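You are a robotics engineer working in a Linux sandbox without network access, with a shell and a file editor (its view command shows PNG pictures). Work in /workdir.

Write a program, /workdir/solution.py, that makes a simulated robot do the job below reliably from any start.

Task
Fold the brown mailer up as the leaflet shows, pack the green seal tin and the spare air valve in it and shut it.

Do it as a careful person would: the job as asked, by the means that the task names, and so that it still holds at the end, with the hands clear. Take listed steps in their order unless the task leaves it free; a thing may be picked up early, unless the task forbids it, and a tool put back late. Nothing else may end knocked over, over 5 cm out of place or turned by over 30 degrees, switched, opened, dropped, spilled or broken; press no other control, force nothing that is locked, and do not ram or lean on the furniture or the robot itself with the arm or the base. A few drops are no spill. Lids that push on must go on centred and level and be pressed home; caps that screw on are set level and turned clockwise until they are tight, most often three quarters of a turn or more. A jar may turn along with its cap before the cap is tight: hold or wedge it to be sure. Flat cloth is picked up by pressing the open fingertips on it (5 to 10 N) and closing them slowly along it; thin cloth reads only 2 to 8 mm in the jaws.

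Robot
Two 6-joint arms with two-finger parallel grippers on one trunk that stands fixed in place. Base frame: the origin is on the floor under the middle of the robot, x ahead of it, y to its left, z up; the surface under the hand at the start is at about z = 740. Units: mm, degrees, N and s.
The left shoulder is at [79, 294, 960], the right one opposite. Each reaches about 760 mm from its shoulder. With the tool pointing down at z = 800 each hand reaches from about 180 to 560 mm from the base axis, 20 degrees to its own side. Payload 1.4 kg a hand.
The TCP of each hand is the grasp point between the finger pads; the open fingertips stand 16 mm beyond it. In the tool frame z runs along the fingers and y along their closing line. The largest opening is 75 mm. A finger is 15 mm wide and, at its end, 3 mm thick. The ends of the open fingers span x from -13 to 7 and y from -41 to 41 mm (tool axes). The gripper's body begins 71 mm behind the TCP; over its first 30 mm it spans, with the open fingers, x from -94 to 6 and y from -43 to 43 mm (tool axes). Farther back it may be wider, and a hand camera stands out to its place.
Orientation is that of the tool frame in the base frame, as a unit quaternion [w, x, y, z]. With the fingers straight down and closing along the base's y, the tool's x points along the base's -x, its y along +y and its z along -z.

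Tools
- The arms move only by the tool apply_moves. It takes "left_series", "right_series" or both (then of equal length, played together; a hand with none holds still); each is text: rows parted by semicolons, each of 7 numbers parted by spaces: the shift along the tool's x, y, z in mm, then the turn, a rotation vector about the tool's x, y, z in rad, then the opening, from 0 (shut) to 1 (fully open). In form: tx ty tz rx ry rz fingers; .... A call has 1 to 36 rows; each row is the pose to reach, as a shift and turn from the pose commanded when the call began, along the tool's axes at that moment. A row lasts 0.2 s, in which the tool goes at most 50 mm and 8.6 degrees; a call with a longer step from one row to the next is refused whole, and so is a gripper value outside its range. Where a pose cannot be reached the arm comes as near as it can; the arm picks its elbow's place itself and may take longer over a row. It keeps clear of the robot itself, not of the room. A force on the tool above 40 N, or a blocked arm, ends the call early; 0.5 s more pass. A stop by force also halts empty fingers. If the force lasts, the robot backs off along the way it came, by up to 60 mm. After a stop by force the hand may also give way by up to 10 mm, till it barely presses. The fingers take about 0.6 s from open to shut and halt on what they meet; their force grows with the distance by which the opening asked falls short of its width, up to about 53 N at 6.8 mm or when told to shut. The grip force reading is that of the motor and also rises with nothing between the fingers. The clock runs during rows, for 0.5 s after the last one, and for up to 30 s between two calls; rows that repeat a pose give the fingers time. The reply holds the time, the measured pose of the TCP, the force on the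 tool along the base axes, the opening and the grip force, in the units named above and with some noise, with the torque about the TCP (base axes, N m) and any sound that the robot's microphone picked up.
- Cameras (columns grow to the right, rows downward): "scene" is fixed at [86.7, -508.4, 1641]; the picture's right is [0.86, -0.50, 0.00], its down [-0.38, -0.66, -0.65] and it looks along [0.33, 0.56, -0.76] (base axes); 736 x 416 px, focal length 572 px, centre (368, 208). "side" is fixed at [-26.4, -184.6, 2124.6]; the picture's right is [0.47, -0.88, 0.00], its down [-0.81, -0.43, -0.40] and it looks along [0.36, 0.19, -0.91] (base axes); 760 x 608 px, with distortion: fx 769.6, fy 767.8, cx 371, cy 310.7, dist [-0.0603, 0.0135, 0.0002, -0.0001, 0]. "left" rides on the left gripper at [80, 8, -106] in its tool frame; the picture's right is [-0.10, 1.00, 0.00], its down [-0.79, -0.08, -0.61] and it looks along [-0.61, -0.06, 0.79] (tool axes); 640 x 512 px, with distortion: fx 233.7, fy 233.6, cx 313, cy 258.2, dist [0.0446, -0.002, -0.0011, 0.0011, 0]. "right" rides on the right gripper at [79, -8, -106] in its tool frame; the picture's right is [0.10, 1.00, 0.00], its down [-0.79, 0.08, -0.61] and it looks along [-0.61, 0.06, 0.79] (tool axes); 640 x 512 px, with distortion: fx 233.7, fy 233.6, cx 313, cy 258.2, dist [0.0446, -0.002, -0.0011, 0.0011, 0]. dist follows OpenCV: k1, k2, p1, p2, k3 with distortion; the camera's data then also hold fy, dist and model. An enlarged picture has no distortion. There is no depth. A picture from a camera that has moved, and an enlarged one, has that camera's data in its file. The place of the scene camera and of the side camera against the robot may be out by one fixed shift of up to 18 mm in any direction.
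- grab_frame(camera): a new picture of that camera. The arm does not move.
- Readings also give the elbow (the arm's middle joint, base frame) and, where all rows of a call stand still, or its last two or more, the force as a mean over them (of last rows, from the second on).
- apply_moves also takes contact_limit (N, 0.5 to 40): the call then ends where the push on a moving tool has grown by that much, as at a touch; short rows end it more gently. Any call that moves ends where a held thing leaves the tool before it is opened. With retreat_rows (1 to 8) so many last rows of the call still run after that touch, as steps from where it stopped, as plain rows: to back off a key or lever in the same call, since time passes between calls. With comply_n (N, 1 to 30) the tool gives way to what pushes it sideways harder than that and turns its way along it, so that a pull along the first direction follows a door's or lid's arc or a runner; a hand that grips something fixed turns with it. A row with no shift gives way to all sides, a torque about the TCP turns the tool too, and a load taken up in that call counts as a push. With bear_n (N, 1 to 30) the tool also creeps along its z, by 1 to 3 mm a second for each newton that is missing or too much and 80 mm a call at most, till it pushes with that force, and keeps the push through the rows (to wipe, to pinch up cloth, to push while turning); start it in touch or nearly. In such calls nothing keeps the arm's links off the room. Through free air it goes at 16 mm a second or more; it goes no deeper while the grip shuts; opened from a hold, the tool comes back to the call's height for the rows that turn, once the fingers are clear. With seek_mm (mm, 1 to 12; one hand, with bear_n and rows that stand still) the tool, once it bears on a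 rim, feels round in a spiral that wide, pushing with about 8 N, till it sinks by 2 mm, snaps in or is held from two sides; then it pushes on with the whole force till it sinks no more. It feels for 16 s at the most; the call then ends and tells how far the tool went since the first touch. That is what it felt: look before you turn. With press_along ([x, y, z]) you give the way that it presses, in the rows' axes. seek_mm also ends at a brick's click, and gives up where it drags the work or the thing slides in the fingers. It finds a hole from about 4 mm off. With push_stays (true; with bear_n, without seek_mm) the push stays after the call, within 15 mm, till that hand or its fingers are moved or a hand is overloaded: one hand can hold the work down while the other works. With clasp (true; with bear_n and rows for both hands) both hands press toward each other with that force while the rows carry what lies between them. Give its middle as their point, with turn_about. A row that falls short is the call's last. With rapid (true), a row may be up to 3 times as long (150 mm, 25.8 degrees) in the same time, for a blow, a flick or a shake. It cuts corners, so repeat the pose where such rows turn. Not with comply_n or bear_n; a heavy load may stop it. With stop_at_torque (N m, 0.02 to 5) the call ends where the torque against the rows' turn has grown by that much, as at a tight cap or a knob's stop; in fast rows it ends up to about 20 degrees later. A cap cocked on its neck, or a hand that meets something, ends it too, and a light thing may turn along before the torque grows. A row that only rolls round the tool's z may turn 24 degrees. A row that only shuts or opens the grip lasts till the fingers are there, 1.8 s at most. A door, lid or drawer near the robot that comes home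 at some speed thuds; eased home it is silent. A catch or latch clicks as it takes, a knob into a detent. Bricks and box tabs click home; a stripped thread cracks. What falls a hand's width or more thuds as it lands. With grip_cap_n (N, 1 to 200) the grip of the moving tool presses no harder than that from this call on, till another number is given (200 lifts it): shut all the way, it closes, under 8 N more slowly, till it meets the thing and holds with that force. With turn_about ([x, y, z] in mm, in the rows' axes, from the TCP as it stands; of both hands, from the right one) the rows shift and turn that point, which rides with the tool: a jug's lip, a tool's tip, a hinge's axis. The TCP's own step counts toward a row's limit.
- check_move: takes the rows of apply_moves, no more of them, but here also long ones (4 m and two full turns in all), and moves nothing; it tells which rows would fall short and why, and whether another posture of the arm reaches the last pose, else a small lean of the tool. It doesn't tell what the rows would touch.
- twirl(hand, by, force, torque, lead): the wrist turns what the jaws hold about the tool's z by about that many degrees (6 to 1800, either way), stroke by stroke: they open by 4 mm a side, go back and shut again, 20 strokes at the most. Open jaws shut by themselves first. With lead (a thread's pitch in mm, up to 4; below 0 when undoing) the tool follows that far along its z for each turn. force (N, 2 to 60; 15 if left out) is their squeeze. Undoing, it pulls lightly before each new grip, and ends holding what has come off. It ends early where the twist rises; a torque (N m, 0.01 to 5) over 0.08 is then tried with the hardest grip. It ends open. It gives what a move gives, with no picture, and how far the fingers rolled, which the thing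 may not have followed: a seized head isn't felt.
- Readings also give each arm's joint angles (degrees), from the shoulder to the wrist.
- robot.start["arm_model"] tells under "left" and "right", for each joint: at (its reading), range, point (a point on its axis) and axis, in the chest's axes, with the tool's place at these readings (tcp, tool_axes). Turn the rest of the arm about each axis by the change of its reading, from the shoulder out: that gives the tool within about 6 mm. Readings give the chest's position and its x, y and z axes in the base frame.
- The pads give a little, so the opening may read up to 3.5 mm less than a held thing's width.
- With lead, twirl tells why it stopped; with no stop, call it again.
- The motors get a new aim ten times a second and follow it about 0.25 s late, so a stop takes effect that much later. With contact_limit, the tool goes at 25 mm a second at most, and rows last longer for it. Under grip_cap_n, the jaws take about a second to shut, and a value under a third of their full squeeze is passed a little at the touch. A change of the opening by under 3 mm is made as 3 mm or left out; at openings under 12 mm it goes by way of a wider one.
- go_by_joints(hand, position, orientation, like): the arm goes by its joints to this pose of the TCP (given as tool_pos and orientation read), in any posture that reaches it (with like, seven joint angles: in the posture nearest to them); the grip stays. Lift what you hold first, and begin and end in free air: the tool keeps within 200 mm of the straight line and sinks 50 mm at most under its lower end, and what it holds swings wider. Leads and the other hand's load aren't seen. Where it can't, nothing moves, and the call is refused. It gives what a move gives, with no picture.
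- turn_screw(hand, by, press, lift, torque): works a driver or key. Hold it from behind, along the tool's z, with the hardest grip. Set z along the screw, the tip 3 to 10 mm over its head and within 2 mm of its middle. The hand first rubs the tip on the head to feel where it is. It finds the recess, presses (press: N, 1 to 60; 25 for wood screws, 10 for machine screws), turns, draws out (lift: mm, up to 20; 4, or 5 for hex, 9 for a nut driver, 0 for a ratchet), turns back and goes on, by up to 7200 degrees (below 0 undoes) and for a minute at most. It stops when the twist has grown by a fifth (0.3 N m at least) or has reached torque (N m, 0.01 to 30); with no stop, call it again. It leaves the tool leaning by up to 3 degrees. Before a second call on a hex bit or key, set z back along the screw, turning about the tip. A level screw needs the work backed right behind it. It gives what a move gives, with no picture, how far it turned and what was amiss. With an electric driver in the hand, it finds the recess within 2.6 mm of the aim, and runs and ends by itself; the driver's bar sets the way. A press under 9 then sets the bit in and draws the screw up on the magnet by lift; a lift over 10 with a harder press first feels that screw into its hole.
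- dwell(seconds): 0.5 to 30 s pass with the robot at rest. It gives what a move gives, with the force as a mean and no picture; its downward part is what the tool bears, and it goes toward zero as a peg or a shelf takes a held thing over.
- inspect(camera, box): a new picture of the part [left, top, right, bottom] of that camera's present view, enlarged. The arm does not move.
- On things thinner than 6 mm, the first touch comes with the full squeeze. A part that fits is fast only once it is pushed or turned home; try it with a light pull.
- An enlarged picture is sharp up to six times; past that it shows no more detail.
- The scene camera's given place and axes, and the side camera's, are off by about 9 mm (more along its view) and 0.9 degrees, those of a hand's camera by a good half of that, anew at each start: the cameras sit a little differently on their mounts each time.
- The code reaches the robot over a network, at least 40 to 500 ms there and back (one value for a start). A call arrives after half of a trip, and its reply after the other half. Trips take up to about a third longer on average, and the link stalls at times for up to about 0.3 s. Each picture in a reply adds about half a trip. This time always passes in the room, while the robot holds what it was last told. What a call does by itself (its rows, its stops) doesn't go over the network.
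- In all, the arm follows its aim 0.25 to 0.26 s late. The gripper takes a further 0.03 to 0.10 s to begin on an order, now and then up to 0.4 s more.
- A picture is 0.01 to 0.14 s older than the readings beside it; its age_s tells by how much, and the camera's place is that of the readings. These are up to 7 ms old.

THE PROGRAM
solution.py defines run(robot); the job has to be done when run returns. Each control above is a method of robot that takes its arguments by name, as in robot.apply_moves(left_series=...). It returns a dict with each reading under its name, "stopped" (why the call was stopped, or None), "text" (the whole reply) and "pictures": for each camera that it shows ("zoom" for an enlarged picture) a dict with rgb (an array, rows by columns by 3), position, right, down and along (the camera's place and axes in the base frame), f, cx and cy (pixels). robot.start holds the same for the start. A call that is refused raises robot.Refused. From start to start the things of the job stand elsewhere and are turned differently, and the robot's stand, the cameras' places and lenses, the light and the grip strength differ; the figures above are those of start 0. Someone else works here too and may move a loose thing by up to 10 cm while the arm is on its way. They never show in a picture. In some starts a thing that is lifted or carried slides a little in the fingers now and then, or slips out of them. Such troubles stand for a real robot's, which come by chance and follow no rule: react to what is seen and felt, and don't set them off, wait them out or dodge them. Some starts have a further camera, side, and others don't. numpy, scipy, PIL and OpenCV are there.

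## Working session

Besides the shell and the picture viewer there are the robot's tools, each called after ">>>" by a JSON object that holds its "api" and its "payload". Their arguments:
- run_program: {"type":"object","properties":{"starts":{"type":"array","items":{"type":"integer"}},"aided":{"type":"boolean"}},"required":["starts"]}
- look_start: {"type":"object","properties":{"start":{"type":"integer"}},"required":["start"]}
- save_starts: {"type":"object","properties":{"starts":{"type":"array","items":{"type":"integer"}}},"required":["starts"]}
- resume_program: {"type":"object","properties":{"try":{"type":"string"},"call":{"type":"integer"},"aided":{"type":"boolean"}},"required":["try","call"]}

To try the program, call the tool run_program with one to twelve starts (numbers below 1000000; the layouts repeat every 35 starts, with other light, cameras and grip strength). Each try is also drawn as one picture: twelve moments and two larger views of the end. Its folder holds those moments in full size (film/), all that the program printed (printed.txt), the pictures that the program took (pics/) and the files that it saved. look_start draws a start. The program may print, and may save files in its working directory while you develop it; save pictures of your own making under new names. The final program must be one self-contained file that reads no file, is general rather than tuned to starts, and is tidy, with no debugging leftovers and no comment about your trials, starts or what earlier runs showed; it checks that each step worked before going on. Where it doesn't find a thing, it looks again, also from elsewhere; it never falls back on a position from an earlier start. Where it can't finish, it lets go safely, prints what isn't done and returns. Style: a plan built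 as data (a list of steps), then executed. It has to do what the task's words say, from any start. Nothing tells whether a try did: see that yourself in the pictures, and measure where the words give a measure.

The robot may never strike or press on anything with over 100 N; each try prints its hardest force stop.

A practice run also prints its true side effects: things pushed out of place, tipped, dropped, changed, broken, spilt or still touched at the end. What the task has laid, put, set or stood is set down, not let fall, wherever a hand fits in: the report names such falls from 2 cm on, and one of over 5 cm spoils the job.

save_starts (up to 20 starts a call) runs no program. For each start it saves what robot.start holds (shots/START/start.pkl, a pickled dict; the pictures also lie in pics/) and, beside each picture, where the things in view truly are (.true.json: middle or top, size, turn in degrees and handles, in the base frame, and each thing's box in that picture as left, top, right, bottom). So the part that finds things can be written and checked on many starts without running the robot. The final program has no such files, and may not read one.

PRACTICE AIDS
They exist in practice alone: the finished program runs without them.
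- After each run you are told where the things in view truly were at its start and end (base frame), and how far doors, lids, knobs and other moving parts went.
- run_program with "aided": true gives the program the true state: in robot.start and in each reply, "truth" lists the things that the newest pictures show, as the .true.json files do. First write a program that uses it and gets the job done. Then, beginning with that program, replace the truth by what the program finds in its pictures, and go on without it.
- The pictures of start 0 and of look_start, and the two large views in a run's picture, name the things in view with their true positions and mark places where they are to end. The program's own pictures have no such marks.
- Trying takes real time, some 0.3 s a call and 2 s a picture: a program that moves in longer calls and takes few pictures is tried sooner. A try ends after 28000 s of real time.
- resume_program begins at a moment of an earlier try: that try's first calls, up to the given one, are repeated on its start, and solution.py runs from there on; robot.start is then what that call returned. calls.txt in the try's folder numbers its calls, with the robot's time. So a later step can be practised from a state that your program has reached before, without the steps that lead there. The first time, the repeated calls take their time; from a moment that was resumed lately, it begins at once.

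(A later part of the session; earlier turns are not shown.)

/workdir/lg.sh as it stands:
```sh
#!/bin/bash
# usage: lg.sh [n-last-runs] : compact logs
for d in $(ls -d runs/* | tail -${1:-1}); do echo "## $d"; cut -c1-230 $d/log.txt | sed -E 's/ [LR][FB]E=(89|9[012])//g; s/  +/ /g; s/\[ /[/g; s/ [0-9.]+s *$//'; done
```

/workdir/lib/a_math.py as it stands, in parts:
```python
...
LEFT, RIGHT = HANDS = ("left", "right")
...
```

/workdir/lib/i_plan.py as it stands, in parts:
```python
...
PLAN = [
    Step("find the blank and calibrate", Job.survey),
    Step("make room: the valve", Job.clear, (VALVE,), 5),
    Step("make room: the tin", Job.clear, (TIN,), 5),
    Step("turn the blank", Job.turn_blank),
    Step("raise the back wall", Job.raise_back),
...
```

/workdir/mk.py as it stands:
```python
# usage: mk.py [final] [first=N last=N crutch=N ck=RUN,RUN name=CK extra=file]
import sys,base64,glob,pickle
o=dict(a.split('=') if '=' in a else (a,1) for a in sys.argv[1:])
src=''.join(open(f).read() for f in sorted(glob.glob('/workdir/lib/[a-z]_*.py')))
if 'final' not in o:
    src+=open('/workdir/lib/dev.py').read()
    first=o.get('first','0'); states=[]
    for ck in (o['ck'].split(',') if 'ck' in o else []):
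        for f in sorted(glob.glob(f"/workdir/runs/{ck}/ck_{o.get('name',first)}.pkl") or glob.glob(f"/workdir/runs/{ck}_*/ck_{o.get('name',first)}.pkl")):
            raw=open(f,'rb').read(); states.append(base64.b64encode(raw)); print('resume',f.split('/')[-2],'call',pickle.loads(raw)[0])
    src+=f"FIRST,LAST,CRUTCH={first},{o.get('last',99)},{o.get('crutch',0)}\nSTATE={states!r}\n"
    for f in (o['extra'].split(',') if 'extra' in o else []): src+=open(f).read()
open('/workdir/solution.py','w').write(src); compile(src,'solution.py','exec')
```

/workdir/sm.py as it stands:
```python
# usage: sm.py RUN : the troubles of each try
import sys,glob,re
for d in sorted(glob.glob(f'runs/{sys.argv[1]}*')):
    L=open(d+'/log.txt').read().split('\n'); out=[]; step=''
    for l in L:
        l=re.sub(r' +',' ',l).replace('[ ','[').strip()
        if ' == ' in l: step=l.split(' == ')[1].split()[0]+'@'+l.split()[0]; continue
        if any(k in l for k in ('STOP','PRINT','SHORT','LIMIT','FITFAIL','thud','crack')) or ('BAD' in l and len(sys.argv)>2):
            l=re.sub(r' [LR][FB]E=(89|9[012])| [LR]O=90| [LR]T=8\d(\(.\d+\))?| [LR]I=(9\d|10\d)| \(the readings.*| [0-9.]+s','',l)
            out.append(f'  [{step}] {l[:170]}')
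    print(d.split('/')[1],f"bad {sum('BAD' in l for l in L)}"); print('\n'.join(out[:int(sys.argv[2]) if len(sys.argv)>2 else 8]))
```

>>> {"api": "run_program", "payload": {"starts": [0,1,3,5,6], "aided": true}}

```text
start 0: the program ran to its end; ended at 1004 s after 579 calls; force stops 0; side effects: none; picture: runs/111_start0/film.png
truly, at the start (base frame, mm): brown mailer middle [429.0, 30.0, 741.0], turned -123.0 degrees; green seal tin middle [399.0, 383.0, 748.0], turned 162.0 degrees; brown mailer inside top [433.0, 27.0, 743.0], turned -123.0 degrees; spare air valve middle [586.0, -223.0, 749.0], turned 81.0 degrees; brown mailer left front ear middle [423.0, 168.0, 741.0], turned to -0.0 degrees (shut 90.0, open 0.0); brown mailer front wall middle [361.0, 74.0, 741.0], turned to 0.0 degrees (shut 90.0, open 0.0); brown mailer left outer wall middle [497.0, 134.0, 741.0], turned to -0.0 degrees (shut 90.0, open 0.0); brown mailer left wall top middle [515.0, 162.0, 741.0], turned to -0.0 degrees (shut 90.0, open 0.0); brown mailer left inner wall middle [533.0, 190.0, 741.0], turned to -0.0 degrees (shut 90.0, open 0.0); brown mailer right front ear middle [301.0, -21.0, 741.0], turned to -0.0 degrees (shut 90.0, open 0.0); brown mailer left back ear middle [558.0, 80.0, 741.0], turned to 0.0 degrees (shut 90.0, open 0.0); brown mailer back wall middle [499.0, -15.0, 741.0], turned to -0.0 degrees (shut 90.0, open 0.0); brown mailer right outer wall middle [362.0, -75.0, 741.0], turned to -0.0 degrees (shut 90.0, open 0.0); brown mailer right wall top middle [344.0, -103.0, 741.0], turned to -0.0 degrees (shut 90.0, open 0.0); leaflet middle [645.0, 404.0, 873.0], turned -76.0 degrees; brown mailer right back ear middle [436.0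, -109.0, 741.0], turned to 0.0 degrees (shut 90.0, open 0.0)
truly, at the end (base frame, mm): brown mailer middle [486.0, -31.0, 741.0], turned -108.0 degrees; green seal tin middle [473.0, -3.0, 751.0], turned 145.0 degrees; brown mailer inside top [490.0, -32.0, 743.0], turned -108.0 degrees; spare air valve middle [467.0, -59.0, 752.0], turned -16.0 degrees; brown mailer right lid wing middle [460.0, -109.0, 822.0], turned to 90.8 degrees (shut 90.0, open 0.0); brown mailer right wall top middle [458.0, -117.0, 802.0], turned to 91.2 degrees (shut 90.0, open 0.0); brown mailer right front ear middle [431.0, -108.0, 770.0], turned to 89.5 degrees (shut 90.0, open 0.0); brown mailer tuck flap middle [442.0, -17.0, 867.0], turned to 59.8 degrees (shut 90.0, open 0.0); brown mailer right outer wall middle [457.0, -120.0, 772.0], turned to 89.6 degrees (shut 90.0, open 0.0); brown mailer right inner wall middle [459.0, -113.0, 773.0], turned to 88.1 degrees (shut 90.0, open 0.0); brown mailer left lid wing middle [510.0, 45.0, 823.0], turned to 95.0 degrees (shut 90.0, open 0.0); brown mailer right back ear middle [485.0, -126.0, 770.0], turned to 89.5 degrees (shut 90.0, open 0.0); brown mailer left wall top middle [514.0, 55.0, 803.0], turned to 82.9 degrees (shut 90.0, open 0.0); brown mailer left front ear middle [486.0, 63.0, 770.0], turned to 89.5 degrees (shut 90.0, open 0.0); brown mailer lid middle [500.0, -36.0, 838.0], turned to 43.4 degrees (shut 90.0, open 0.0); brown mailer left outer wall middle [515.0, 58.0, 772.0], turned to 89.6 degrees (shut 90.0, open 0.0)
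truly, parts that move: brown mailer left front ear turns from 90 (shut) to 0 (open) degrees: -0 at the start, -3.8 to 165.5 on the way, 89.5 at the end; brown mailer front wall turns from 90 (shut) to 0 (open) degrees: 0 at the start, -3.1 to 137.5 on the way, 90.6 at the end; brown mailer left outer wall turns from 90 (shut) to 0 (open) degrees: -0 at the start, -1.5 to 90.4 on the way, 89.6 at the end; brown mailer left wall top turns from 90 (shut) to 0 (open) degrees: -0 at the start, -0 to 98.4 on the way, 82.9 at the end; brown mailer left inner wall turns from 90 (shut) to 0 (open) degrees: -0 at the start, -0 to 111.7 on the way, 96.4 at the end; brown mailer right front ear turns from 90 (shut) to 0 (open) degrees: -0 at the start, -3.8 to 168.3 on the way, 89.5 at the end; brown mailer left back ear turns from 90 (shut) to 0 (open) degrees: 0 at the start, -0.2 to 153.1 on the way, 89.4 at the end; brown mailer back wall turns from 90 (shut) to 0 (open) degrees: -0 at the start, -0 to 136.5 on the way, 91.2 at the end
fold the left wing: the wing springs back too far
tuck the flap in: the flap is not behind the front wall
tuck the flap in: the flap is not behind the front wall
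tuck the flap in: the flap is not behind the front wall
NOT DONE 18 tuck the flap in

start 1: the program ran to its end; ended at 902 s after 573 calls; force stops 0; side effects: none; picture: runs/111_start1/film.png
truly, at the start (base frame, mm): brown mailer middle [463.0, 10.0, 741.0], turned -89.0 degrees; green seal tin middle [416.0, 336.0, 748.0], turned -95.0 degrees; brown mailer inside top [467.0, 10.0, 743.0], turned -89.0 degrees; spare air valve middle [572.0, -295.0, 749.0], turned 50.0 degrees; brown mailer left front ear middle [381.0, 121.0, 741.0], turned to -0.0 degrees (shut 90.0, open 0.0); brown mailer left wall top middle [461.0, 168.0, 741.0], turned to -0.0 degrees (shut 90.0, open 0.0); brown mailer left outer wall middle [461.0, 134.0, 741.0], turned to -0.0 degrees (shut 90.0, open 0.0); brown mailer left inner wall middle [461.0, 201.0, 741.0], turned to -0.0 degrees (shut 90.0, open 0.0); brown mailer front wall middle [381.0, 9.0, 741.0], turned to 0.0 degrees (shut 90.0, open 0.0); brown mailer left back ear middle [542.0, 123.0, 741.0], turned to 0.0 degrees (shut 90.0, open 0.0); brown mailer right front ear middle [383.0, -104.0, 741.0], turned to -0.0 degrees (shut 90.0, open 0.0); brown mailer back wall middle [545.0, 11.0, 741.0], turned to -0.0 degrees (shut 90.0, open 0.0); brown mailer right inner wall middle [465.0, -181.0, 741.0], turned to -0.0 degrees (shut 90.0, open 0.0); brown mailer right outer wall middle [464.0, -114.0, 741.0], turned to -0.0 degrees (shut 90.0, open 0.0); brown mailer left lid wing middle [624.0, 116.0, 741.0], turned to 0.0 degrees (shut 90.0, open 0.0); brown mailer right wall top middle [464.0, -148.0, 741.0], turned to -0.0 degrees (shut 90.0, open 0.0)
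truly, at the end (base frame, mm): brown mailer middle [481.0, -23.0, 741.0], turned -105.0 degrees; green seal tin middle [480.0, 4.0, 751.0], turned -112.0 degrees; brown mailer inside top [485.0, -24.0, 743.0], turned -105.0 degrees; spare air valve middle [461.0, -52.0, 752.0], turned -15.0 degrees; brown mailer right lid wing middle [460.0, -102.0, 825.0], turned to 91.5 degrees (shut 90.0, open 0.0); brown mailer right wall top middle [457.0, -110.0, 803.0], turned to 85.0 degrees (shut 90.0, open 0.0); brown mailer right front ear middle [429.0, -103.0, 771.0], turned to 89.5 degrees (shut 90.0, open 0.0); brown mailer tuck flap middle [441.0, -13.0, 867.0], turned to 70.0 degrees (shut 90.0, open 0.0); brown mailer right outer wall middle [456.0, -114.0, 772.0], turned to 89.6 degrees (shut 90.0, open 0.0); brown mailer right inner wall middle [458.0, -107.0, 773.0], turned to 94.3 degrees (shut 90.0, open 0.0); brown mailer left lid wing middle [502.0, 55.0, 825.0], turned to 93.1 degrees (shut 90.0, open 0.0); brown mailer right back ear middle [485.0, -118.0, 770.0], turned to 89.5 degrees (shut 90.0, open 0.0); brown mailer left wall top middle [504.0, 64.0, 803.0], turned to 80.4 degrees (shut 90.0, open 0.0); brown mailer left front ear middle [476.0, 71.0, 771.0], turned to 89.5 degrees (shut 90.0, open 0.0); brown mailer lid middle [497.0, -28.0, 840.0], turned to 40.7 degrees (shut 90.0, open 0.0); brown mailer left outer wall middle [505.0, 67.0, 772.0], turned to 89.6 degrees (shut 90.0, open 0.0)
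truly, parts that move: brown mailer left front ear turns from 90 (shut) to 0 (open) degrees: -0 at the start, -4.7 to 164.8 on the way, 89.5 at the end; brown mailer left wall top turns from 90 (shut) to 0 (open) degrees: -0 at the start, -0 to 99.5 on the way, 80.4 at the end; brown mailer left outer wall turns from 90 (shut) to 0 (open) degrees: -0 at the start, -1.4 to 90.4 on the way, 89.6 at the end; brown mailer left inner wall turns from 90 (shut) to 0 (open) degrees: -0 at the start, -0 to 111.9 on the way, 98.8 at the end; brown mailer front wall turns from 90 (shut) to 0 (open) degrees: 0 at the start, -4.5 to 138.1 on the way, 89.4 at the end; brown mailer left back ear turns from 90 (shut) to 0 (open) degrees: 0 at the start, -0.2 to 159.5 on the way, 89.5 at the end; brown mailer right front ear turns from 90 (shut) to 0 (open) degrees: -0 at the start, -4.7 to 167.7 on the way, 89.5 at the end; brown mailer back wall turns from 90 (shut) to 0 (open) degrees: -0 at the start, -0 to 136.3 on the way, 91.2 at the end
tuck the flap in: the flap is not behind the front wall
tuck the flap in: the flap is not behind the front wall
tuck the flap in: the flap is not behind the front wall
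NOT DONE 18 tuck the flap in

start 3: the program ran to its end; ended at 1066 s after 650 calls; force stops 0; side effects: none; picture: runs/111_start3/film.png
truly, at the start (base frame, mm): brown mailer middle [447.0, -25.0, 741.0], turned -82.0 degrees; green seal tin middle [506.0, 349.0, 748.0], turned 11.0 degrees; brown mailer inside top [451.0, -25.0, 743.0], turned -82.0 degrees; spare air valve middle [421.0, -317.0, 749.0], turned 23.0 degrees; brown mailer front wall middle [366.0, -36.0, 741.0], turned to 0.0 degrees (shut 90.0, open 0.0); brown mailer right front ear middle [383.0, -148.0, 741.0], turned to -0.0 degrees (shut 90.0, open 0.0); brown mailer left front ear middle [352.0, 75.0, 741.0], turned to -0.0 degrees (shut 90.0, open 0.0); brown mailer right outer wall middle [465.0, -148.0, 741.0], turned to -0.0 degrees (shut 90.0, open 0.0); brown mailer right wall top middle [469.0, -181.0, 741.0], turned to -0.0 degrees (shut 90.0, open 0.0); brown mailer right inner wall middle [474.0, -214.0, 741.0], turned to -0.0 degrees (shut 90.0, open 0.0); brown mailer left outer wall middle [430.0, 98.0, 741.0], turned to -0.0 degrees (shut 90.0, open 0.0); brown mailer back wall middle [529.0, -14.0, 741.0], turned to -0.0 degrees (shut 90.0, open 0.0); brown mailer right back ear middle [543.0, -125.0, 741.0], turned to 0.0 degrees (shut 90.0, open 0.0); brown mailer left wall top middle [425.0, 131.0, 741.0], turned to -0.0 degrees (shut 90.0, open 0.0); brown mailer left inner wall middle [421.0, 164.0, 741.0], turned to -0.0 degrees (shut 90.0, open 0.0); brown mailer left back ear middle [511.0, 98.0, 741.0], turned to 0.0 degrees (shut 90.0, open 0.0)
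truly, at the end (base frame, mm): brown mailer middle [482.0, -29.0, 741.0], turned -104.0 degrees; green seal tin middle [484.0, -3.0, 751.0], turned -2.0 degrees; brown mailer inside top [486.0, -30.0, 743.0], turned -104.0 degrees; spare air valve middle [468.0, -58.0, 752.0], turned -14.0 degrees; brown mailer right lid wing middle [463.0, -107.0, 824.0], turned to 94.4 degrees (shut 90.0, open 0.0); brown mailer right wall top middle [460.0, -116.0, 802.0], turned to 93.3 degrees (shut 90.0, open 0.0); brown mailer tuck flap middle [441.0, -19.0, 867.0], turned to 67.3 degrees (shut 90.0, open 0.0); brown mailer right front ear middle [432.0, -109.0, 771.0], turned to 89.4 degrees (shut 90.0, open 0.0); brown mailer right outer wall middle [460.0, -120.0, 772.0], turned to 89.6 degrees (shut 90.0, open 0.0); brown mailer left lid wing middle [502.0, 51.0, 824.0], turned to 90.0 degrees (shut 90.0, open 0.0); brown mailer right inner wall middle [461.0, -113.0, 772.0], turned to 86.0 degrees (shut 90.0, open 0.0); brown mailer left wall top middle [504.0, 59.0, 803.0], turned to 80.9 degrees (shut 90.0, open 0.0); brown mailer left front ear middle [475.0, 66.0, 771.0], turned to 89.5 degrees (shut 90.0, open 0.0); brown mailer right back ear middle [488.0, -123.0, 770.0], turned to 89.5 degrees (shut 90.0, open 0.0); brown mailer lid middle [498.0, -33.0, 839.0], turned to 41.2 degrees (shut 90.0, open 0.0); brown mailer left outer wall middle [504.0, 62.0, 772.0], turned to 89.6 degrees (shut 90.0, open 0.0)
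truly, parts that move: brown mailer front wall turns from 90 (shut) to 0 (open) degrees: 0 at the start, -3.9 to 138.8 on the way, 89.4 at the end; brown mailer right front ear turns from 90 (shut) to 0 (open) degrees: -0 at the start, -5.7 to 167.5 on the way, 89.4 at the end; brown mailer left front ear turns from 90 (shut) to 0 (open) degrees: -0 at the start, -5.7 to 164.6 on the way, 89.5 at the end; brown mailer right outer wall turns from 90 (shut) to 0 (open) degrees: -0 at the start, -1.3 to 90.4 on the way, 89.6 at the end; brown mailer right wall top turns from 90 (shut) to 0 (open) degrees: -0 at the start, -0.2 to 98.1 on the way, 93.3 at the end; brown mailer right inner wall turns from 90 (shut) to 0 (open) degrees: -0 at the start, -0.2 to 110.4 on the way, 86 at the end; brown mailer left outer wall turns from 90 (shut) to 0 (open) degrees: -0 at the start, -1 to 90.4 on the way, 89.6 at the end; brown mailer back wall turns from 90 (shut) to 0 (open) degrees: -0 at the start, -0 to 136 on the way, 91.2 at the end
turn the blank: the blank does not follow the fingers
tuck the flap in: the flap is not behind the front wall
tuck the flap in: the flap is not behind the front wall
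tuck the flap in: the flap is not behind the front wall
NOT DONE 18 tuck the flap in

start 5: the program ran to its end; ended at 792 s after 478 calls; force stops 0; side effects: none; picture: runs/111_start5/film.png
truly, at the start (base frame, mm): brown mailer middle [429.0, -55.0, 741.0], turned -80.0 degrees; green seal tin middle [387.0, 261.0, 748.0], turned 145.0 degrees; brown mailer inside top [433.0, -54.0, 743.0], turned -80.0 degrees; spare air valve middle [538.0, -284.0, 749.0], turned 16.0 degrees; brown mailer left front ear middle [330.0, 41.0, 741.0], turned to -0.0 degrees (shut 90.0, open 0.0); brown mailer left wall top middle [401.0, 100.0, 741.0], turned to -0.0 degrees (shut 90.0, open 0.0); brown mailer left outer wall middle [407.0, 67.0, 741.0], turned to -0.0 degrees (shut 90.0, open 0.0); brown mailer left inner wall middle [395.0, 133.0, 741.0], turned to -0.0 degrees (shut 90.0, open 0.0); brown mailer front wall middle [348.0, -69.0, 741.0], turned to 0.0 degrees (shut 90.0, open 0.0); brown mailer left back ear middle [488.0, 70.0, 741.0], turned to 0.0 degrees (shut 90.0, open 0.0); brown mailer back wall middle [510.0, -41.0, 741.0], turned to -0.0 degrees (shut 90.0, open 0.0); brown mailer right front ear middle [369.0, -180.0, 741.0], turned to -0.0 degrees (shut 90.0, open 0.0); brown mailer right outer wall middle [451.0, -177.0, 741.0], turned to -0.0 degrees (shut 90.0, open 0.0); brown mailer left lid wing middle [570.0, 76.0, 741.0], turned to 0.0 degrees (shut 90.0, open 0.0); brown mailer right inner wall middle [463.0, -243.0, 741.0], turned to -0.0 degrees (shut 90.0, open 0.0); brown mailer right wall top middle [457.0, -210.0, 741.0], turned to -0.0 degrees (shut 90.0, open 0.0)
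truly, at the end (base frame, mm): brown mailer middle [448.0, -25.0, 741.0], turned -111.0 degrees; green seal tin middle [450.0, 4.0, 751.0], turned 124.0 degrees; brown mailer inside top [452.0, -26.0, 743.0], turned -111.0 degrees; spare air valve middle [430.0, -53.0, 752.0], turned -21.0 degrees; brown mailer right wall top middle [416.0, -109.0, 803.0], turned to 86.8 degrees (shut 90.0, open 0.0); brown mailer right outer wall middle [414.0, -112.0, 772.0], turned to 89.6 degrees (shut 90.0, open 0.0); brown mailer right front ear middle [388.0, -98.0, 771.0], turned to 89.7 degrees (shut 90.0, open 0.0); brown mailer right inner wall middle [417.0, -105.0, 773.0], turned to 92.6 degrees (shut 90.0, open 0.0); brown mailer right lid wing middle [420.0, -100.0, 778.0], turned to 95.3 degrees (shut 90.0, open 0.0); brown mailer right back ear middle [442.0, -119.0, 770.0], turned to 89.6 degrees (shut 90.0, open 0.0); brown mailer left front ear middle [453.0, 70.0, 771.0], turned to 89.5 degrees (shut 90.0, open 0.0); brown mailer left wall top middle [480.0, 60.0, 803.0], turned to 80.6 degrees (shut 90.0, open 0.0); brown mailer left outer wall middle [482.0, 63.0, 772.0], turned to 89.6 degrees (shut 90.0, open 0.0); brown mailer left lid wing middle [479.0, 51.0, 778.0], turned to 90.9 degrees (shut 90.0, open 0.0); brown mailer left inner wall middle [479.0, 56.0, 774.0], turned to 98.7 degrees (shut 90.0, open 0.0); brown mailer front wall middle [400.0, -6.0, 772.0], turned to 89.2 degrees (shut 90.0, open 0.0)
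truly, parts that move: brown mailer left front ear turns from 90 (shut) to 0 (open) degrees: -0 at the start, -4.8 to 164.5 on the way, 89.5 at the end; brown mailer left wall top turns from 90 (shut) to 0 (open) degrees: -0 at the start, -0 to 98.6 on the way, 80.6 at the end; brown mailer left outer wall turns from 90 (shut) to 0 (open) degrees: -0 at the start, -1.1 to 90.4 on the way, 89.6 at the end; brown mailer left inner wall turns from 90 (shut) to 0 (open) degrees: -0 at the start, -0 to 111 on the way, 98.7 at the end; brown mailer front wall turns from 90 (shut) to 0 (open) degrees: 0 at the start, -3 to 138.2 on the way, 89.2 at the end; brown mailer left back ear turns from 90 (shut) to 0 (open) degrees: 0 at the start, -0.2 to 156.5 on the way, 89.5 at the end; brown mailer back wall turns from 90 (shut) to 0 (open) degrees: -0 at the start, -0 to 136.2 on the way, 91.2 at the end; brown mailer right front ear turns from 90 (shut) to 0 (open) degrees: -0 at the start, -4.8 to 167.4 on the way, 89.7 at the end
DONE 792s

start 6: the program ran to its end; ended at 875 s after 557 calls; force stops 0; side effects: none; picture: runs/111_start6/film.png
truly, at the start (base frame, mm): brown mailer middle [385.0, 5.0, 741.0], turned -42.0 degrees; green seal tin middle [461.0, 377.0, 748.0], turned -12.0 degrees; brown mailer inside top [387.0, 8.0, 743.0], turned -42.0 degrees; spare air valve middle [457.0, -215.0, 749.0], turned 40.0 degrees; brown mailer left back ear middle [355.0, 140.0, 741.0], turned to 0.0 degrees (shut 90.0, open 0.0); brown mailer left lid wing middle [416.0, 195.0, 741.0], turned to 0.0 degrees (shut 90.0, open 0.0); brown mailer left outer wall middle [293.0, 88.0, 741.0], turned to -0.0 degrees (shut 90.0, open 0.0);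 brown mailer left wall top middle [268.0, 111.0, 741.0], turned to -0.0 degrees (shut 90.0, open 0.0); brown mailer left inner wall middle [243.0, 133.0, 741.0], turned to -0.0 degrees (shut 90.0, open 0.0); brown mailer back wall middle [440.0, 66.0, 741.0], turned to -0.0 degrees (shut 90.0, open 0.0); brown mailer lid middle [494.0, 125.0, 741.0], turned to -0.0 degrees (shut 90.0, open 0.0); brown mailer left front ear middle [247.0, 20.0, 741.0], turned to -0.0 degrees (shut 90.0, open 0.0); brown mailer tuck flap middle [545.0, 182.0, 741.0], turned to -0.0 degrees (shut 90.0, open 0.0); brown mailer front wall middle [330.0, -56.0, 741.0], turned to 0.0 degrees (shut 90.0, open 0.0); brown mailer right lid wing middle [571.0, 56.0, 741.0], turned to 0.0 degrees (shut 90.0, open 0.0); brown mailer right back ear middle [522.0, -11.0, 741.0], turned to 0.0 degrees (shut 90.0, open 0.0)
truly, at the end (base frame, mm): brown mailer middle [477.0, -34.0, 741.0], turned -101.0 degrees; green seal tin middle [473.0, -6.0, 751.0], turned -26.0 degrees; brown mailer inside top [481.0, -34.0, 743.0], turned -101.0 degrees; spare air valve middle [457.0, -62.0, 752.0], turned -13.0 degrees; brown mailer right lid wing middle [463.0, -113.0, 825.0], turned to 93.3 degrees (shut 90.0, open 0.0); brown mailer right wall top middle [460.0, -122.0, 803.0], turned to 86.9 degrees (shut 90.0, open 0.0); brown mailer tuck flap middle [437.0, -26.0, 869.0], turned to 67.6 degrees (shut 90.0, open 0.0); brown mailer left lid wing middle [493.0, 45.0, 825.0], turned to 94.8 degrees (shut 90.0, open 0.0); brown mailer right front ear middle [432.0, -117.0, 771.0], turned to 89.5 degrees (shut 90.0, open 0.0); brown mailer left wall top middle [494.0, 55.0, 803.0], turned to 81.5 degrees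 (shut 90.0, open 0.0); brown mailer right outer wall middle [460.0, -125.0, 772.0], turned to 89.6 degrees (shut 90.0, open 0.0); brown mailer left front ear middle [465.0, 60.0, 771.0], turned to 89.5 degrees (shut 90.0, open 0.0); brown mailer right inner wall middle [461.0, -118.0, 773.0], turned to 92.4 degrees (shut 90.0, open 0.0); brown mailer right back ear middle [488.0, -127.0, 770.0], turned to 89.5 degrees (shut 90.0, open 0.0); brown mailer left outer wall middle [495.0, 58.0, 772.0], turned to 89.6 degrees (shut 90.0, open 0.0); brown mailer left inner wall middle [493.0, 51.0, 774.0], turned to 97.7 degrees (shut 90.0, open 0.0)
truly, parts that move: brown mailer left back ear turns from 90 (shut) to 0 (open) degrees: 0 at the start, -0.2 to 159.8 on the way, 89.5 at the end; brown mailer left lid wing turns from 90 (shut) to 0 (open) degrees: 0 at the start, 0 to 162.3 on the way, 94.8 at the end; brown mailer left outer wall turns from 90 (shut) to 0 (open) degrees: -0 at the start, -1.4 to 90.4 on the way, 89.6 at the end; brown mailer left wall top turns from 90 (shut) to 0 (open) degrees: -0 at the start, -0 to 98.3 on the way, 81.5 at the end; brown mailer left inner wall turns from 90 (shut) to 0 (open) degrees: -0 at the start, -0 to 111 on the way, 97.7 at the end; brown mailer back wall turns from 90 (shut) to 0 (open) degrees: -0 at the start, -0 to 136.2 on the way, 91.2 at the end; brown mailer lid turns from 90 (shut) to 0 (open) degrees: -0 at the start, -0.4 to 77 on the way, 40 at the end; brown mailer left front ear turns from 90 (shut) to 0 (open) degrees: -0 at the start, -5 to 164.7 on the way, 89.5 at the end
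tuck the flap in: the flap is not behind the front wall
tuck the flap in: the flap is not behind the front wall
tuck the flap in: the flap is not behind the front wall
NOT DONE 18 tuck the flap in
```

```bash
cd /workdir; python3 sm.py 111 10
```

```text
111_start0 bad 7
  [6@170] 183 360 loc fold_ears:1508 [405 -128 -88] err [-2 0 -1] front=88 back=57(+14) mis 0.10 BAD
  [9@245] 258 499 loc roll_side:1561 [404 1 -88] err [-3 2 0] front=86 RFE=99 RT=72 mis 0.07 BAD
  [9@245] 258 499 loc roll_side:1561 [404 1 -88] err [-3 2 0] front=86 RFE=99 RT=72 mis 0.07 BAD
  [9@245] 260 505 STOP roll_side:1563 stopped in row 2 (right hand): the held thing left the tool; the commanded pose is now the measured one
  [9@245] 261 507 STOP roll_side:1563 stopped in row 4 (right hand): the held thing left the tool; the commanded pose is now the measured one
  [11@281] 298 562 loc roll_side:1561 [402 -132 -87] err [-2 1 0] front=88 LT=60 mis 0.07 BAD
  [11@281] 298 562 loc roll_side:1561 [402 -132 -87] err [-2 1 0] front=88 LT=60 mis 0.07 BAD
  [12@301] 321 603 loc carry:1110 [409 -2 -88] err [-3 0 0] front=89 mis 0.11 BAD
  [12@301] 321 603 loc carry:1110 [409 -2 -88] err [-5 0 0] front=89 mis 0.10 BAD
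  [16@414] 437 797 PRINT fold the left wing: the wing springs back too far
111_start1 bad 2
  [12@342] 354 602 loc carry:1110 [418 -5 -89] err [-1 -1 1] front=89 mis 0.08 BAD
  [12@342] 354 602 loc carry:1110 [418 -5 -89] err [-1 -1 1] front=89 mis 0.08 BAD
  [18@502] 520 837 PRINT tuck the flap in: the flap is not behind the front wall
  [18@502] 545 868 PRINT tuck the flap in: the flap is not behind the front wall
  [18@502] 567 893 PRINT tuck the flap in: the flap is not behind the front wall
  [18@502] 573 902 PRINT NOT DONE 18 tuck the flap in
111_start3 bad 2
  [3@75] 191 331 PRINT turn the blank: the blank does not follow the fingers
  [12@421] 433 756 loc carry:1110 [420 7 -87] err [0 0 0] front=89 mis 0.07 BAD
  [12@421] 433 756 loc carry:1110 [420 7 -87] err [0 0 0] front=89 mis 0.07 BAD
  [18@583] 598 999 PRINT tuck the flap in: the flap is not behind the front wall
  [18@583] 619 1026 PRINT tuck the flap in: the flap is not behind the front wall
  [18@583] 644 1057 PRINT tuck the flap in: the flap is not behind the front wall
  [18@583] 650 1066 PRINT NOT DONE 18 tuck the flap in
111_start5 bad 7
  [6@155] 168 310 loc fold_ears:1508 [397 -159 -86] err [-1 2 0] front=89 back=56(+10) mis 0.09 BAD
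  [10@251] 269 476 loc finish_side:1600 [415 -7 -91] err [-1 0 -1] front=87 mis 0.07 BAD
  [10@251] 269 476 loc finish_side:1600 [415 -7 -91] err [-1 0 -1] front=87 mis 0.07 BAD
  [12@289] 301 527 loc carry:1110 [416 -5 -88] err [-1 -1 -1] front=89 mis 0.09 BAD
  [12@289] 301 527 loc carry:1110 [416 -5 -88] err [-2 -1 -1] front=89 mis 0.08 BAD
  [18@451] 469 776 loc tuck_flap:1683 [448 -24 -111] err [0 0 -1] LW=91 lid=80(+29) flap=98(-6) mis 0.02 BAD
  [19@469] 471 776 loc press_lid:1689 [448 -24 -111] err [0 0 -1] LW=91 lid=80(+29) flap=98 mis 0.02 BAD
  [19@469] 478 792 PRINT DONE
111_start6 bad 2
  [9@249] 261 466 loc roll_side:1561 [410 8 -89] err [-3 1 0] front=88 RBE=94 RFE=98 RT=74 mis 0.07 BAD
  [9@249] 261 466 loc roll_side:1561 [410 8 -89] err [-3 1 0] front=88 RBE=94 RFE=98 RT=74 mis 0.07 BAD
  [9@249] 264 473 STOP roll_side:1563 stopped in row 3 (right hand): the held thing left the tool; the commanded pose is now the measured one
  [18@486] 501 807 PRINT tuck the flap in: the flap is not behind the front wall
  [18@486] 526 837 PRINT tuck the flap in: the flap is not behind the front wall
  [18@486] 551 866 PRINT tuck the flap in: the flap is not behind the front wall
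  [18@486] 557 875 PRINT NOT DONE 18 tuck the flap in
```

```bash
cd /workdir; for k in 0 1 3 5 6; do echo "# $k"; awk '/== 17 /{p=1} p' runs/111_start$k/log.txt | grep "fold_flap\|tuck_flap\|press" | head -6 | tail -5 | cut -c1-160 | sed -E 's/ +/ /g; s/\[ /[/g; s/front=[0-9]+ //'; done; cat > x/e.py <<'E'
T=('tuck_flap',); SPLIT=True; TH=(RIGHT,); TNM=('lid','flap','left wing','right wing'); CAM='left'
PLAN[18].tries=1
E
python3 mk.py first=18 last=19 ck=111 extra=x/t.py,x/e.py
```

```text
# 0
 507 905 loc fold_flap:1659 [437 -15 -109] err [-2 0 0] mis 0.03 
 509 905 loc tuck_flap:1666 [437 -15 -109] err [-2 1 0] mis 0.03 
 517 918 loc tuck_flap:1675 [441 -17 -109] err [-1 2 0] lid=28(+2) flap=107(+1) mis 0.03 
 523 928 loc tuck_flap:1683 [456 -22 -108] err [-1 1 -1] lid=35(+0) flap=59(-2) mis 0.03 
 532 940 loc tuck_flap:1666 [456 -22 -108] err [-3 1 -1] flap=59(-3) mis 0.02 
# 1
 502 813 loc fold_flap:1659 [445 -16 -111] err [1 0 1] flap=44(-1) mis 0.03 
 504 813 loc tuck_flap:1666 [445 -16 -111] err [1 0 1] flap=44(-1) mis 0.04 
 514 827 loc tuck_flap:1675 [444 -16 -111] err [0 3 1] lid=16(+1) flap=124(+0) mis 0.04 
 520 837 loc tuck_flap:1683 [442 -17 -104] err [0 1 0] RW=92 flap=62(-4) mis 0.02 
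 529 847 loc tuck_flap:1666 [442 -17 -104] err [2 0 0] RW=92 flap=62(-3) mis 0.03 
# 3
 583 977 loc fold_flap:1659 [444 -8 -111] err [-1 0 0] RW=94 flap=44(+1) mis 0.03 
 585 977 loc tuck_flap:1666 [444 -8 -111] err [0 0 0] RW=94 flap=44(+1) mis 0.03 
 592 989 loc tuck_flap:1675 [447 -8 -111] err [0 2 0] lid=21(+2) RW=94 flap=120(+0) mis 0.04 
 598 999 loc tuck_flap:1683 [452 -18 -106] err [0 0 -1] lid=29(+0) RW=94 flap=62(-3) mis 0.02 
 607 1009 loc tuck_flap:1666 [452 -18 -106] err [0 0 -1] RW=94 flap=62(-2) mis 0.02 
# 5
 451 752 loc fold_flap:1659 [443 -21 -112] err [0 0 0] LW=91 mis 0.04 
 453 752 loc tuck_flap:1666 [443 -21 -112] err [0 0 0] LW=91 mis 0.04 
 463 767 loc tuck_flap:1675 [445 -22 -112] err [1 1 0] LW=91 lid=27(+1) flap=113(+0) mis 0.04 
 469 776 loc tuck_flap:1683 [448 -24 -111] err [0 0 -1] LW=91 lid=80(+29) flap=98(-6) mis 0.02 BAD
 469 776 == 19 press the lid home
# 6
 486 784 loc fold_flap:1659 [439 -9 -108] err [0 1 0] LW=95 RW=93 mis 0.01 
 488 784 loc tuck_flap:1666 [439 -9 -108] err [0 1 0] LW=95 RW=93 mis 0.01 
 495 797 loc tuck_flap:1675 [440 -9 -108] err [0 2 0] LW=95 lid=19(+0) flap=120(-0) RW=93 mis 0.02 
 501 807 loc tuck_flap:1683 [451 -29 -101] err [-1 1 0] LW=95 lid=38(+0) flap=68(-2) RW=93 mis 0.01 
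 510 818 loc tuck_flap:1666 [451 -29 -101] err [0 1 0] LW=95 flap=68(-3) RW=93 mis 0.01 
resume 111_start0 call 507
resume 111_start1 call 502
resume 111_start3 call 583
resume 111_start5 call 451
resume 111_start6 call 486
```

>>> {"api": "resume_program", "payload": {"try": "111_start1", "call": 502, "aided": true}}

```text
start 1: the program ran to its end; ended at 851 s after 45 calls; force stops 0; side effects: none; picture: runs/112_start1/film.png
truly, at the start (base frame, mm): brown mailer middle [463.0, 10.0, 741.0], turned -89.0 degrees; green seal tin middle [416.0, 336.0, 748.0], turned -95.0 degrees; brown mailer inside top [467.0, 10.0, 743.0], turned -89.0 degrees; spare air valve middle [572.0, -295.0, 749.0], turned 50.0 degrees; brown mailer left front ear middle [381.0, 121.0, 741.0], turned to -0.0 degrees (shut 90.0, open 0.0); brown mailer left wall top middle [461.0, 168.0, 741.0], turned to -0.0 degrees (shut 90.0, open 0.0); brown mailer left outer wall middle [461.0, 134.0, 741.0], turned to -0.0 degrees (shut 90.0, open 0.0); brown mailer left inner wall middle [461.0, 201.0, 741.0], turned to -0.0 degrees (shut 90.0, open 0.0); brown mailer front wall middle [381.0, 9.0, 741.0], turned to 0.0 degrees (shut 90.0, open 0.0); brown mailer left back ear middle [542.0, 123.0, 741.0], turned to 0.0 degrees (shut 90.0, open 0.0); brown mailer right front ear middle [383.0, -104.0, 741.0], turned to -0.0 degrees (shut 90.0, open 0.0); brown mailer back wall middle [545.0, 11.0, 741.0], turned to -0.0 degrees (shut 90.0, open 0.0); brown mailer right inner wall middle [465.0, -181.0, 741.0], turned to -0.0 degrees (shut 90.0, open 0.0); brown mailer right outer wall middle [464.0, -114.0, 741.0], turned to -0.0 degrees (shut 90.0, open 0.0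); brown mailer left lid wing middle [624.0, 116.0, 741.0], turned to 0.0 degrees (shut 90.0, open 0.0); brown mailer right wall top middle [464.0, -148.0, 741.0], turned to -0.0 degrees (shut 90.0, open 0.0)
truly, at the end (base frame, mm): brown mailer middle [444.0, -23.0, 741.0], turned -104.0 degrees; green seal tin middle [444.0, 4.0, 751.0], turned -110.0 degrees; brown mailer inside top [448.0, -24.0, 743.0], turned -104.0 degrees; spare air valve middle [427.0, -52.0, 752.0], turned -14.0 degrees; brown mailer right lid wing middle [433.0, -103.0, 836.0], turned to 95.2 degrees (shut 90.0, open 0.0); brown mailer right wall top middle [423.0, -111.0, 803.0], turned to 85.1 degrees (shut 90.0, open 0.0); brown mailer tuck flap middle [422.0, -18.0, 889.0], turned to 63.9 degrees (shut 90.0, open 0.0); brown mailer right front ear middle [395.0, -104.0, 771.0], turned to 89.5 degrees (shut 90.0, open 0.0); brown mailer right outer wall middle [422.0, -114.0, 772.0], turned to 89.6 degrees (shut 90.0, open 0.0); brown mailer right inner wall middle [424.0, -107.0, 773.0], turned to 94.2 degrees (shut 90.0, open 0.0); brown mailer left lid wing middle [472.0, 53.0, 836.0], turned to 93.2 degrees (shut 90.0, open 0.0); brown mailer right back ear middle [451.0, -118.0, 771.0], turned to 89.4 degrees (shut 90.0, open 0.0); brown mailer left wall top middle [466.0, 64.0, 803.0], turned to 80.3 degrees (shut 90.0, open 0.0); brown mailer left front ear middle [438.0, 71.0, 771.0], turned to 89.5 degrees (shut 90.0, open 0.0); brown mailer lid middle [472.0, -30.0, 846.0], turned to 28.6 degrees (shut 90.0, open 0.0); brown mailer left outer wall middle [467.0, 67.0, 772.0], turned to 89.6 degrees (shut 90.0, open 0.0)
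truly, parts that move: brown mailer left front ear turns from 90 (shut) to 0 (open) degrees: -0 at the start, -4.7 to 164.8 on the way, 89.5 at the end; brown mailer left wall top turns from 90 (shut) to 0 (open) degrees: -0 at the start, -0 to 99.5 on the way, 80.3 at the end; brown mailer left outer wall turns from 90 (shut) to 0 (open) degrees: -0 at the start, -1.4 to 90.4 on the way, 89.6 at the end; brown mailer left inner wall turns from 90 (shut) to 0 (open) degrees: -0 at the start, -0 to 111.9 on the way, 98.9 at the end; brown mailer front wall turns from 90 (shut) to 0 (open) degrees: 0 at the start, -4.5 to 138.1 on the way, 89.8 at the end; brown mailer left back ear turns from 90 (shut) to 0 (open) degrees: 0 at the start, -0.2 to 159.5 on the way, 89.5 at the end; brown mailer right front ear turns from 90 (shut) to 0 (open) degrees: -0 at the start, -4.7 to 167.7 on the way, 89.5 at the end; brown mailer back wall turns from 90 (shut) to 0 (open) degrees: -0 at the start, -0 to 136.3 on the way, 89.8 at the end
tuck the flap in: the flap is not behind the front wall
NOT DONE 18 tuck the flap in
```

```bash
cd /workdir; ./lg.sh | head -30; ls runs/112*/pics | grep png | tail -22 | tr '\n' ' '
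```

```text
## runs/112_start1
 502 813 == 18 tuck the flap in
 504 813 loc tuck_flap:1666 [445 -16 -111] err [0 0 0] flap=44(-2) mis 0.03 
 506 818 1668 r[3 60 208] lag[-2 1 1] F[7 -7 -3] g44 lid=1 flap=44 LW=93 RW=95 d [0 -1] -0 
 508 819 1669 r[6 44 191] lag[2 -1 -2] F[-8 8 1] g44 lid=2 flap=45 LW=93 RW=95 d [0 -1] -0 
 511 822 1671.0 r[7 33 171] lag[2 -1 -5] F[-6 7 4] g47 lid=9 flap=61 LW=93 RW=95 d [0 -1] -0 
 513 823 1671.1 r[7 28 159] lag[2 -4 -3] F[-5 5 6] g47 lid=11 flap=79 LW=93 RW=95 d [0 -1] -0 
 515 825 1671.2 r[8 20 146] lag[3 -5 -2] F[-5 5 6] g44 lid=17 flap=98 LW=93 RW=95 d [0 -1] -0 
 517 826 1671.3 r[6 13 132] lag[2 -4 -2] F[-4 5 5] g36 lid=15 flap=118 LW=93 RW=95 d [1 1] -0 
 519 828 1673 r[7 16 131] lag[2 -2 -3] F[2 -2 2] g32 lid=15 flap=124 LW=93 RW=95 d [0 -1] -0 
 521 828 loc tuck_flap:1675 [445 -16 -111] err [0 2 0] flap=124(+0) lid=15(+1) front=90 mis 0.04 
 523 830 1677.0 r[7 3 124] lag[0 -1 0] F[-3 4 4] g32 lid=25 flap=125 LW=93 RW=95 d [2 1] -0 
 525 831 1677.1 r[8 -6 115] lag[1 -2 -1] F[-4 2 4] g32 lid=36 flap=125 LW=93 RW=95 d [2 1] -0 
 527 832 1677.2 r[9 -15 104] lag[1 -2 -2] F[-4 2 1] g32 lid=46 flap=125 LW=93 RW=95 d [2 1] -0 
 529 834 1677.3 r[10 -23 91] lag[2 -4 -5] F[1 0 5] g32 lid=58 flap=123 LW=93 RW=95 d [2 1] -0 
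 531 835 1677.4 r[10 -28 77] lag[3 -4 -6] F[0 0 5] g32 lid=69 flap=122 LW=93 RW=95 d [2 1] -0 
 533 836 1677.5 r[11 -29 74] lag[2 1 3] F[2 -3 9] g31 lid=71 flap=122 LW=93 RW=95 d [0 4] -0 
 535 838 1679 r[9 -26 85] lag[-2 3 11] F[-4 0 -2] g60 lid=54 flap=73 LW=93 RW=95 d [0 4] -0 
 537 839 1680 r[8 -22 135] lag[-2 1 6] F[1 1 -4] g60 lid=36 flap=72 LW=93 RW=95 d [1 -2] 3 
 539 842 1682 r[179 -51 149] lag[-1 -1 -1] F[-1 2 -2] g75 lid=36 flap=64 LW=93 RW=95 d [9 2] 7 
 541 842 loc tuck_flap:1683 [444 -23 -104] err [1 0 1] flap=64(-3) mis 0.02 
 541 842 PRINT tuck the flap in: the flap is not behind the front wall
 547 851 PRINT NOT DONE 18 tuck the flap in
553_left.png 554_right.png 556_left.png 558_left.png 561_left.png 563_left.png 565_left.png 568_left.png 570_left.png 571_left.png 572_right.png 574_left.png 576_left.png 578_left.png 580_left.png 582_left.png 584_left.png 586_left.png 588_left.png 590_left.png 591_left.png 592_right.png 
```

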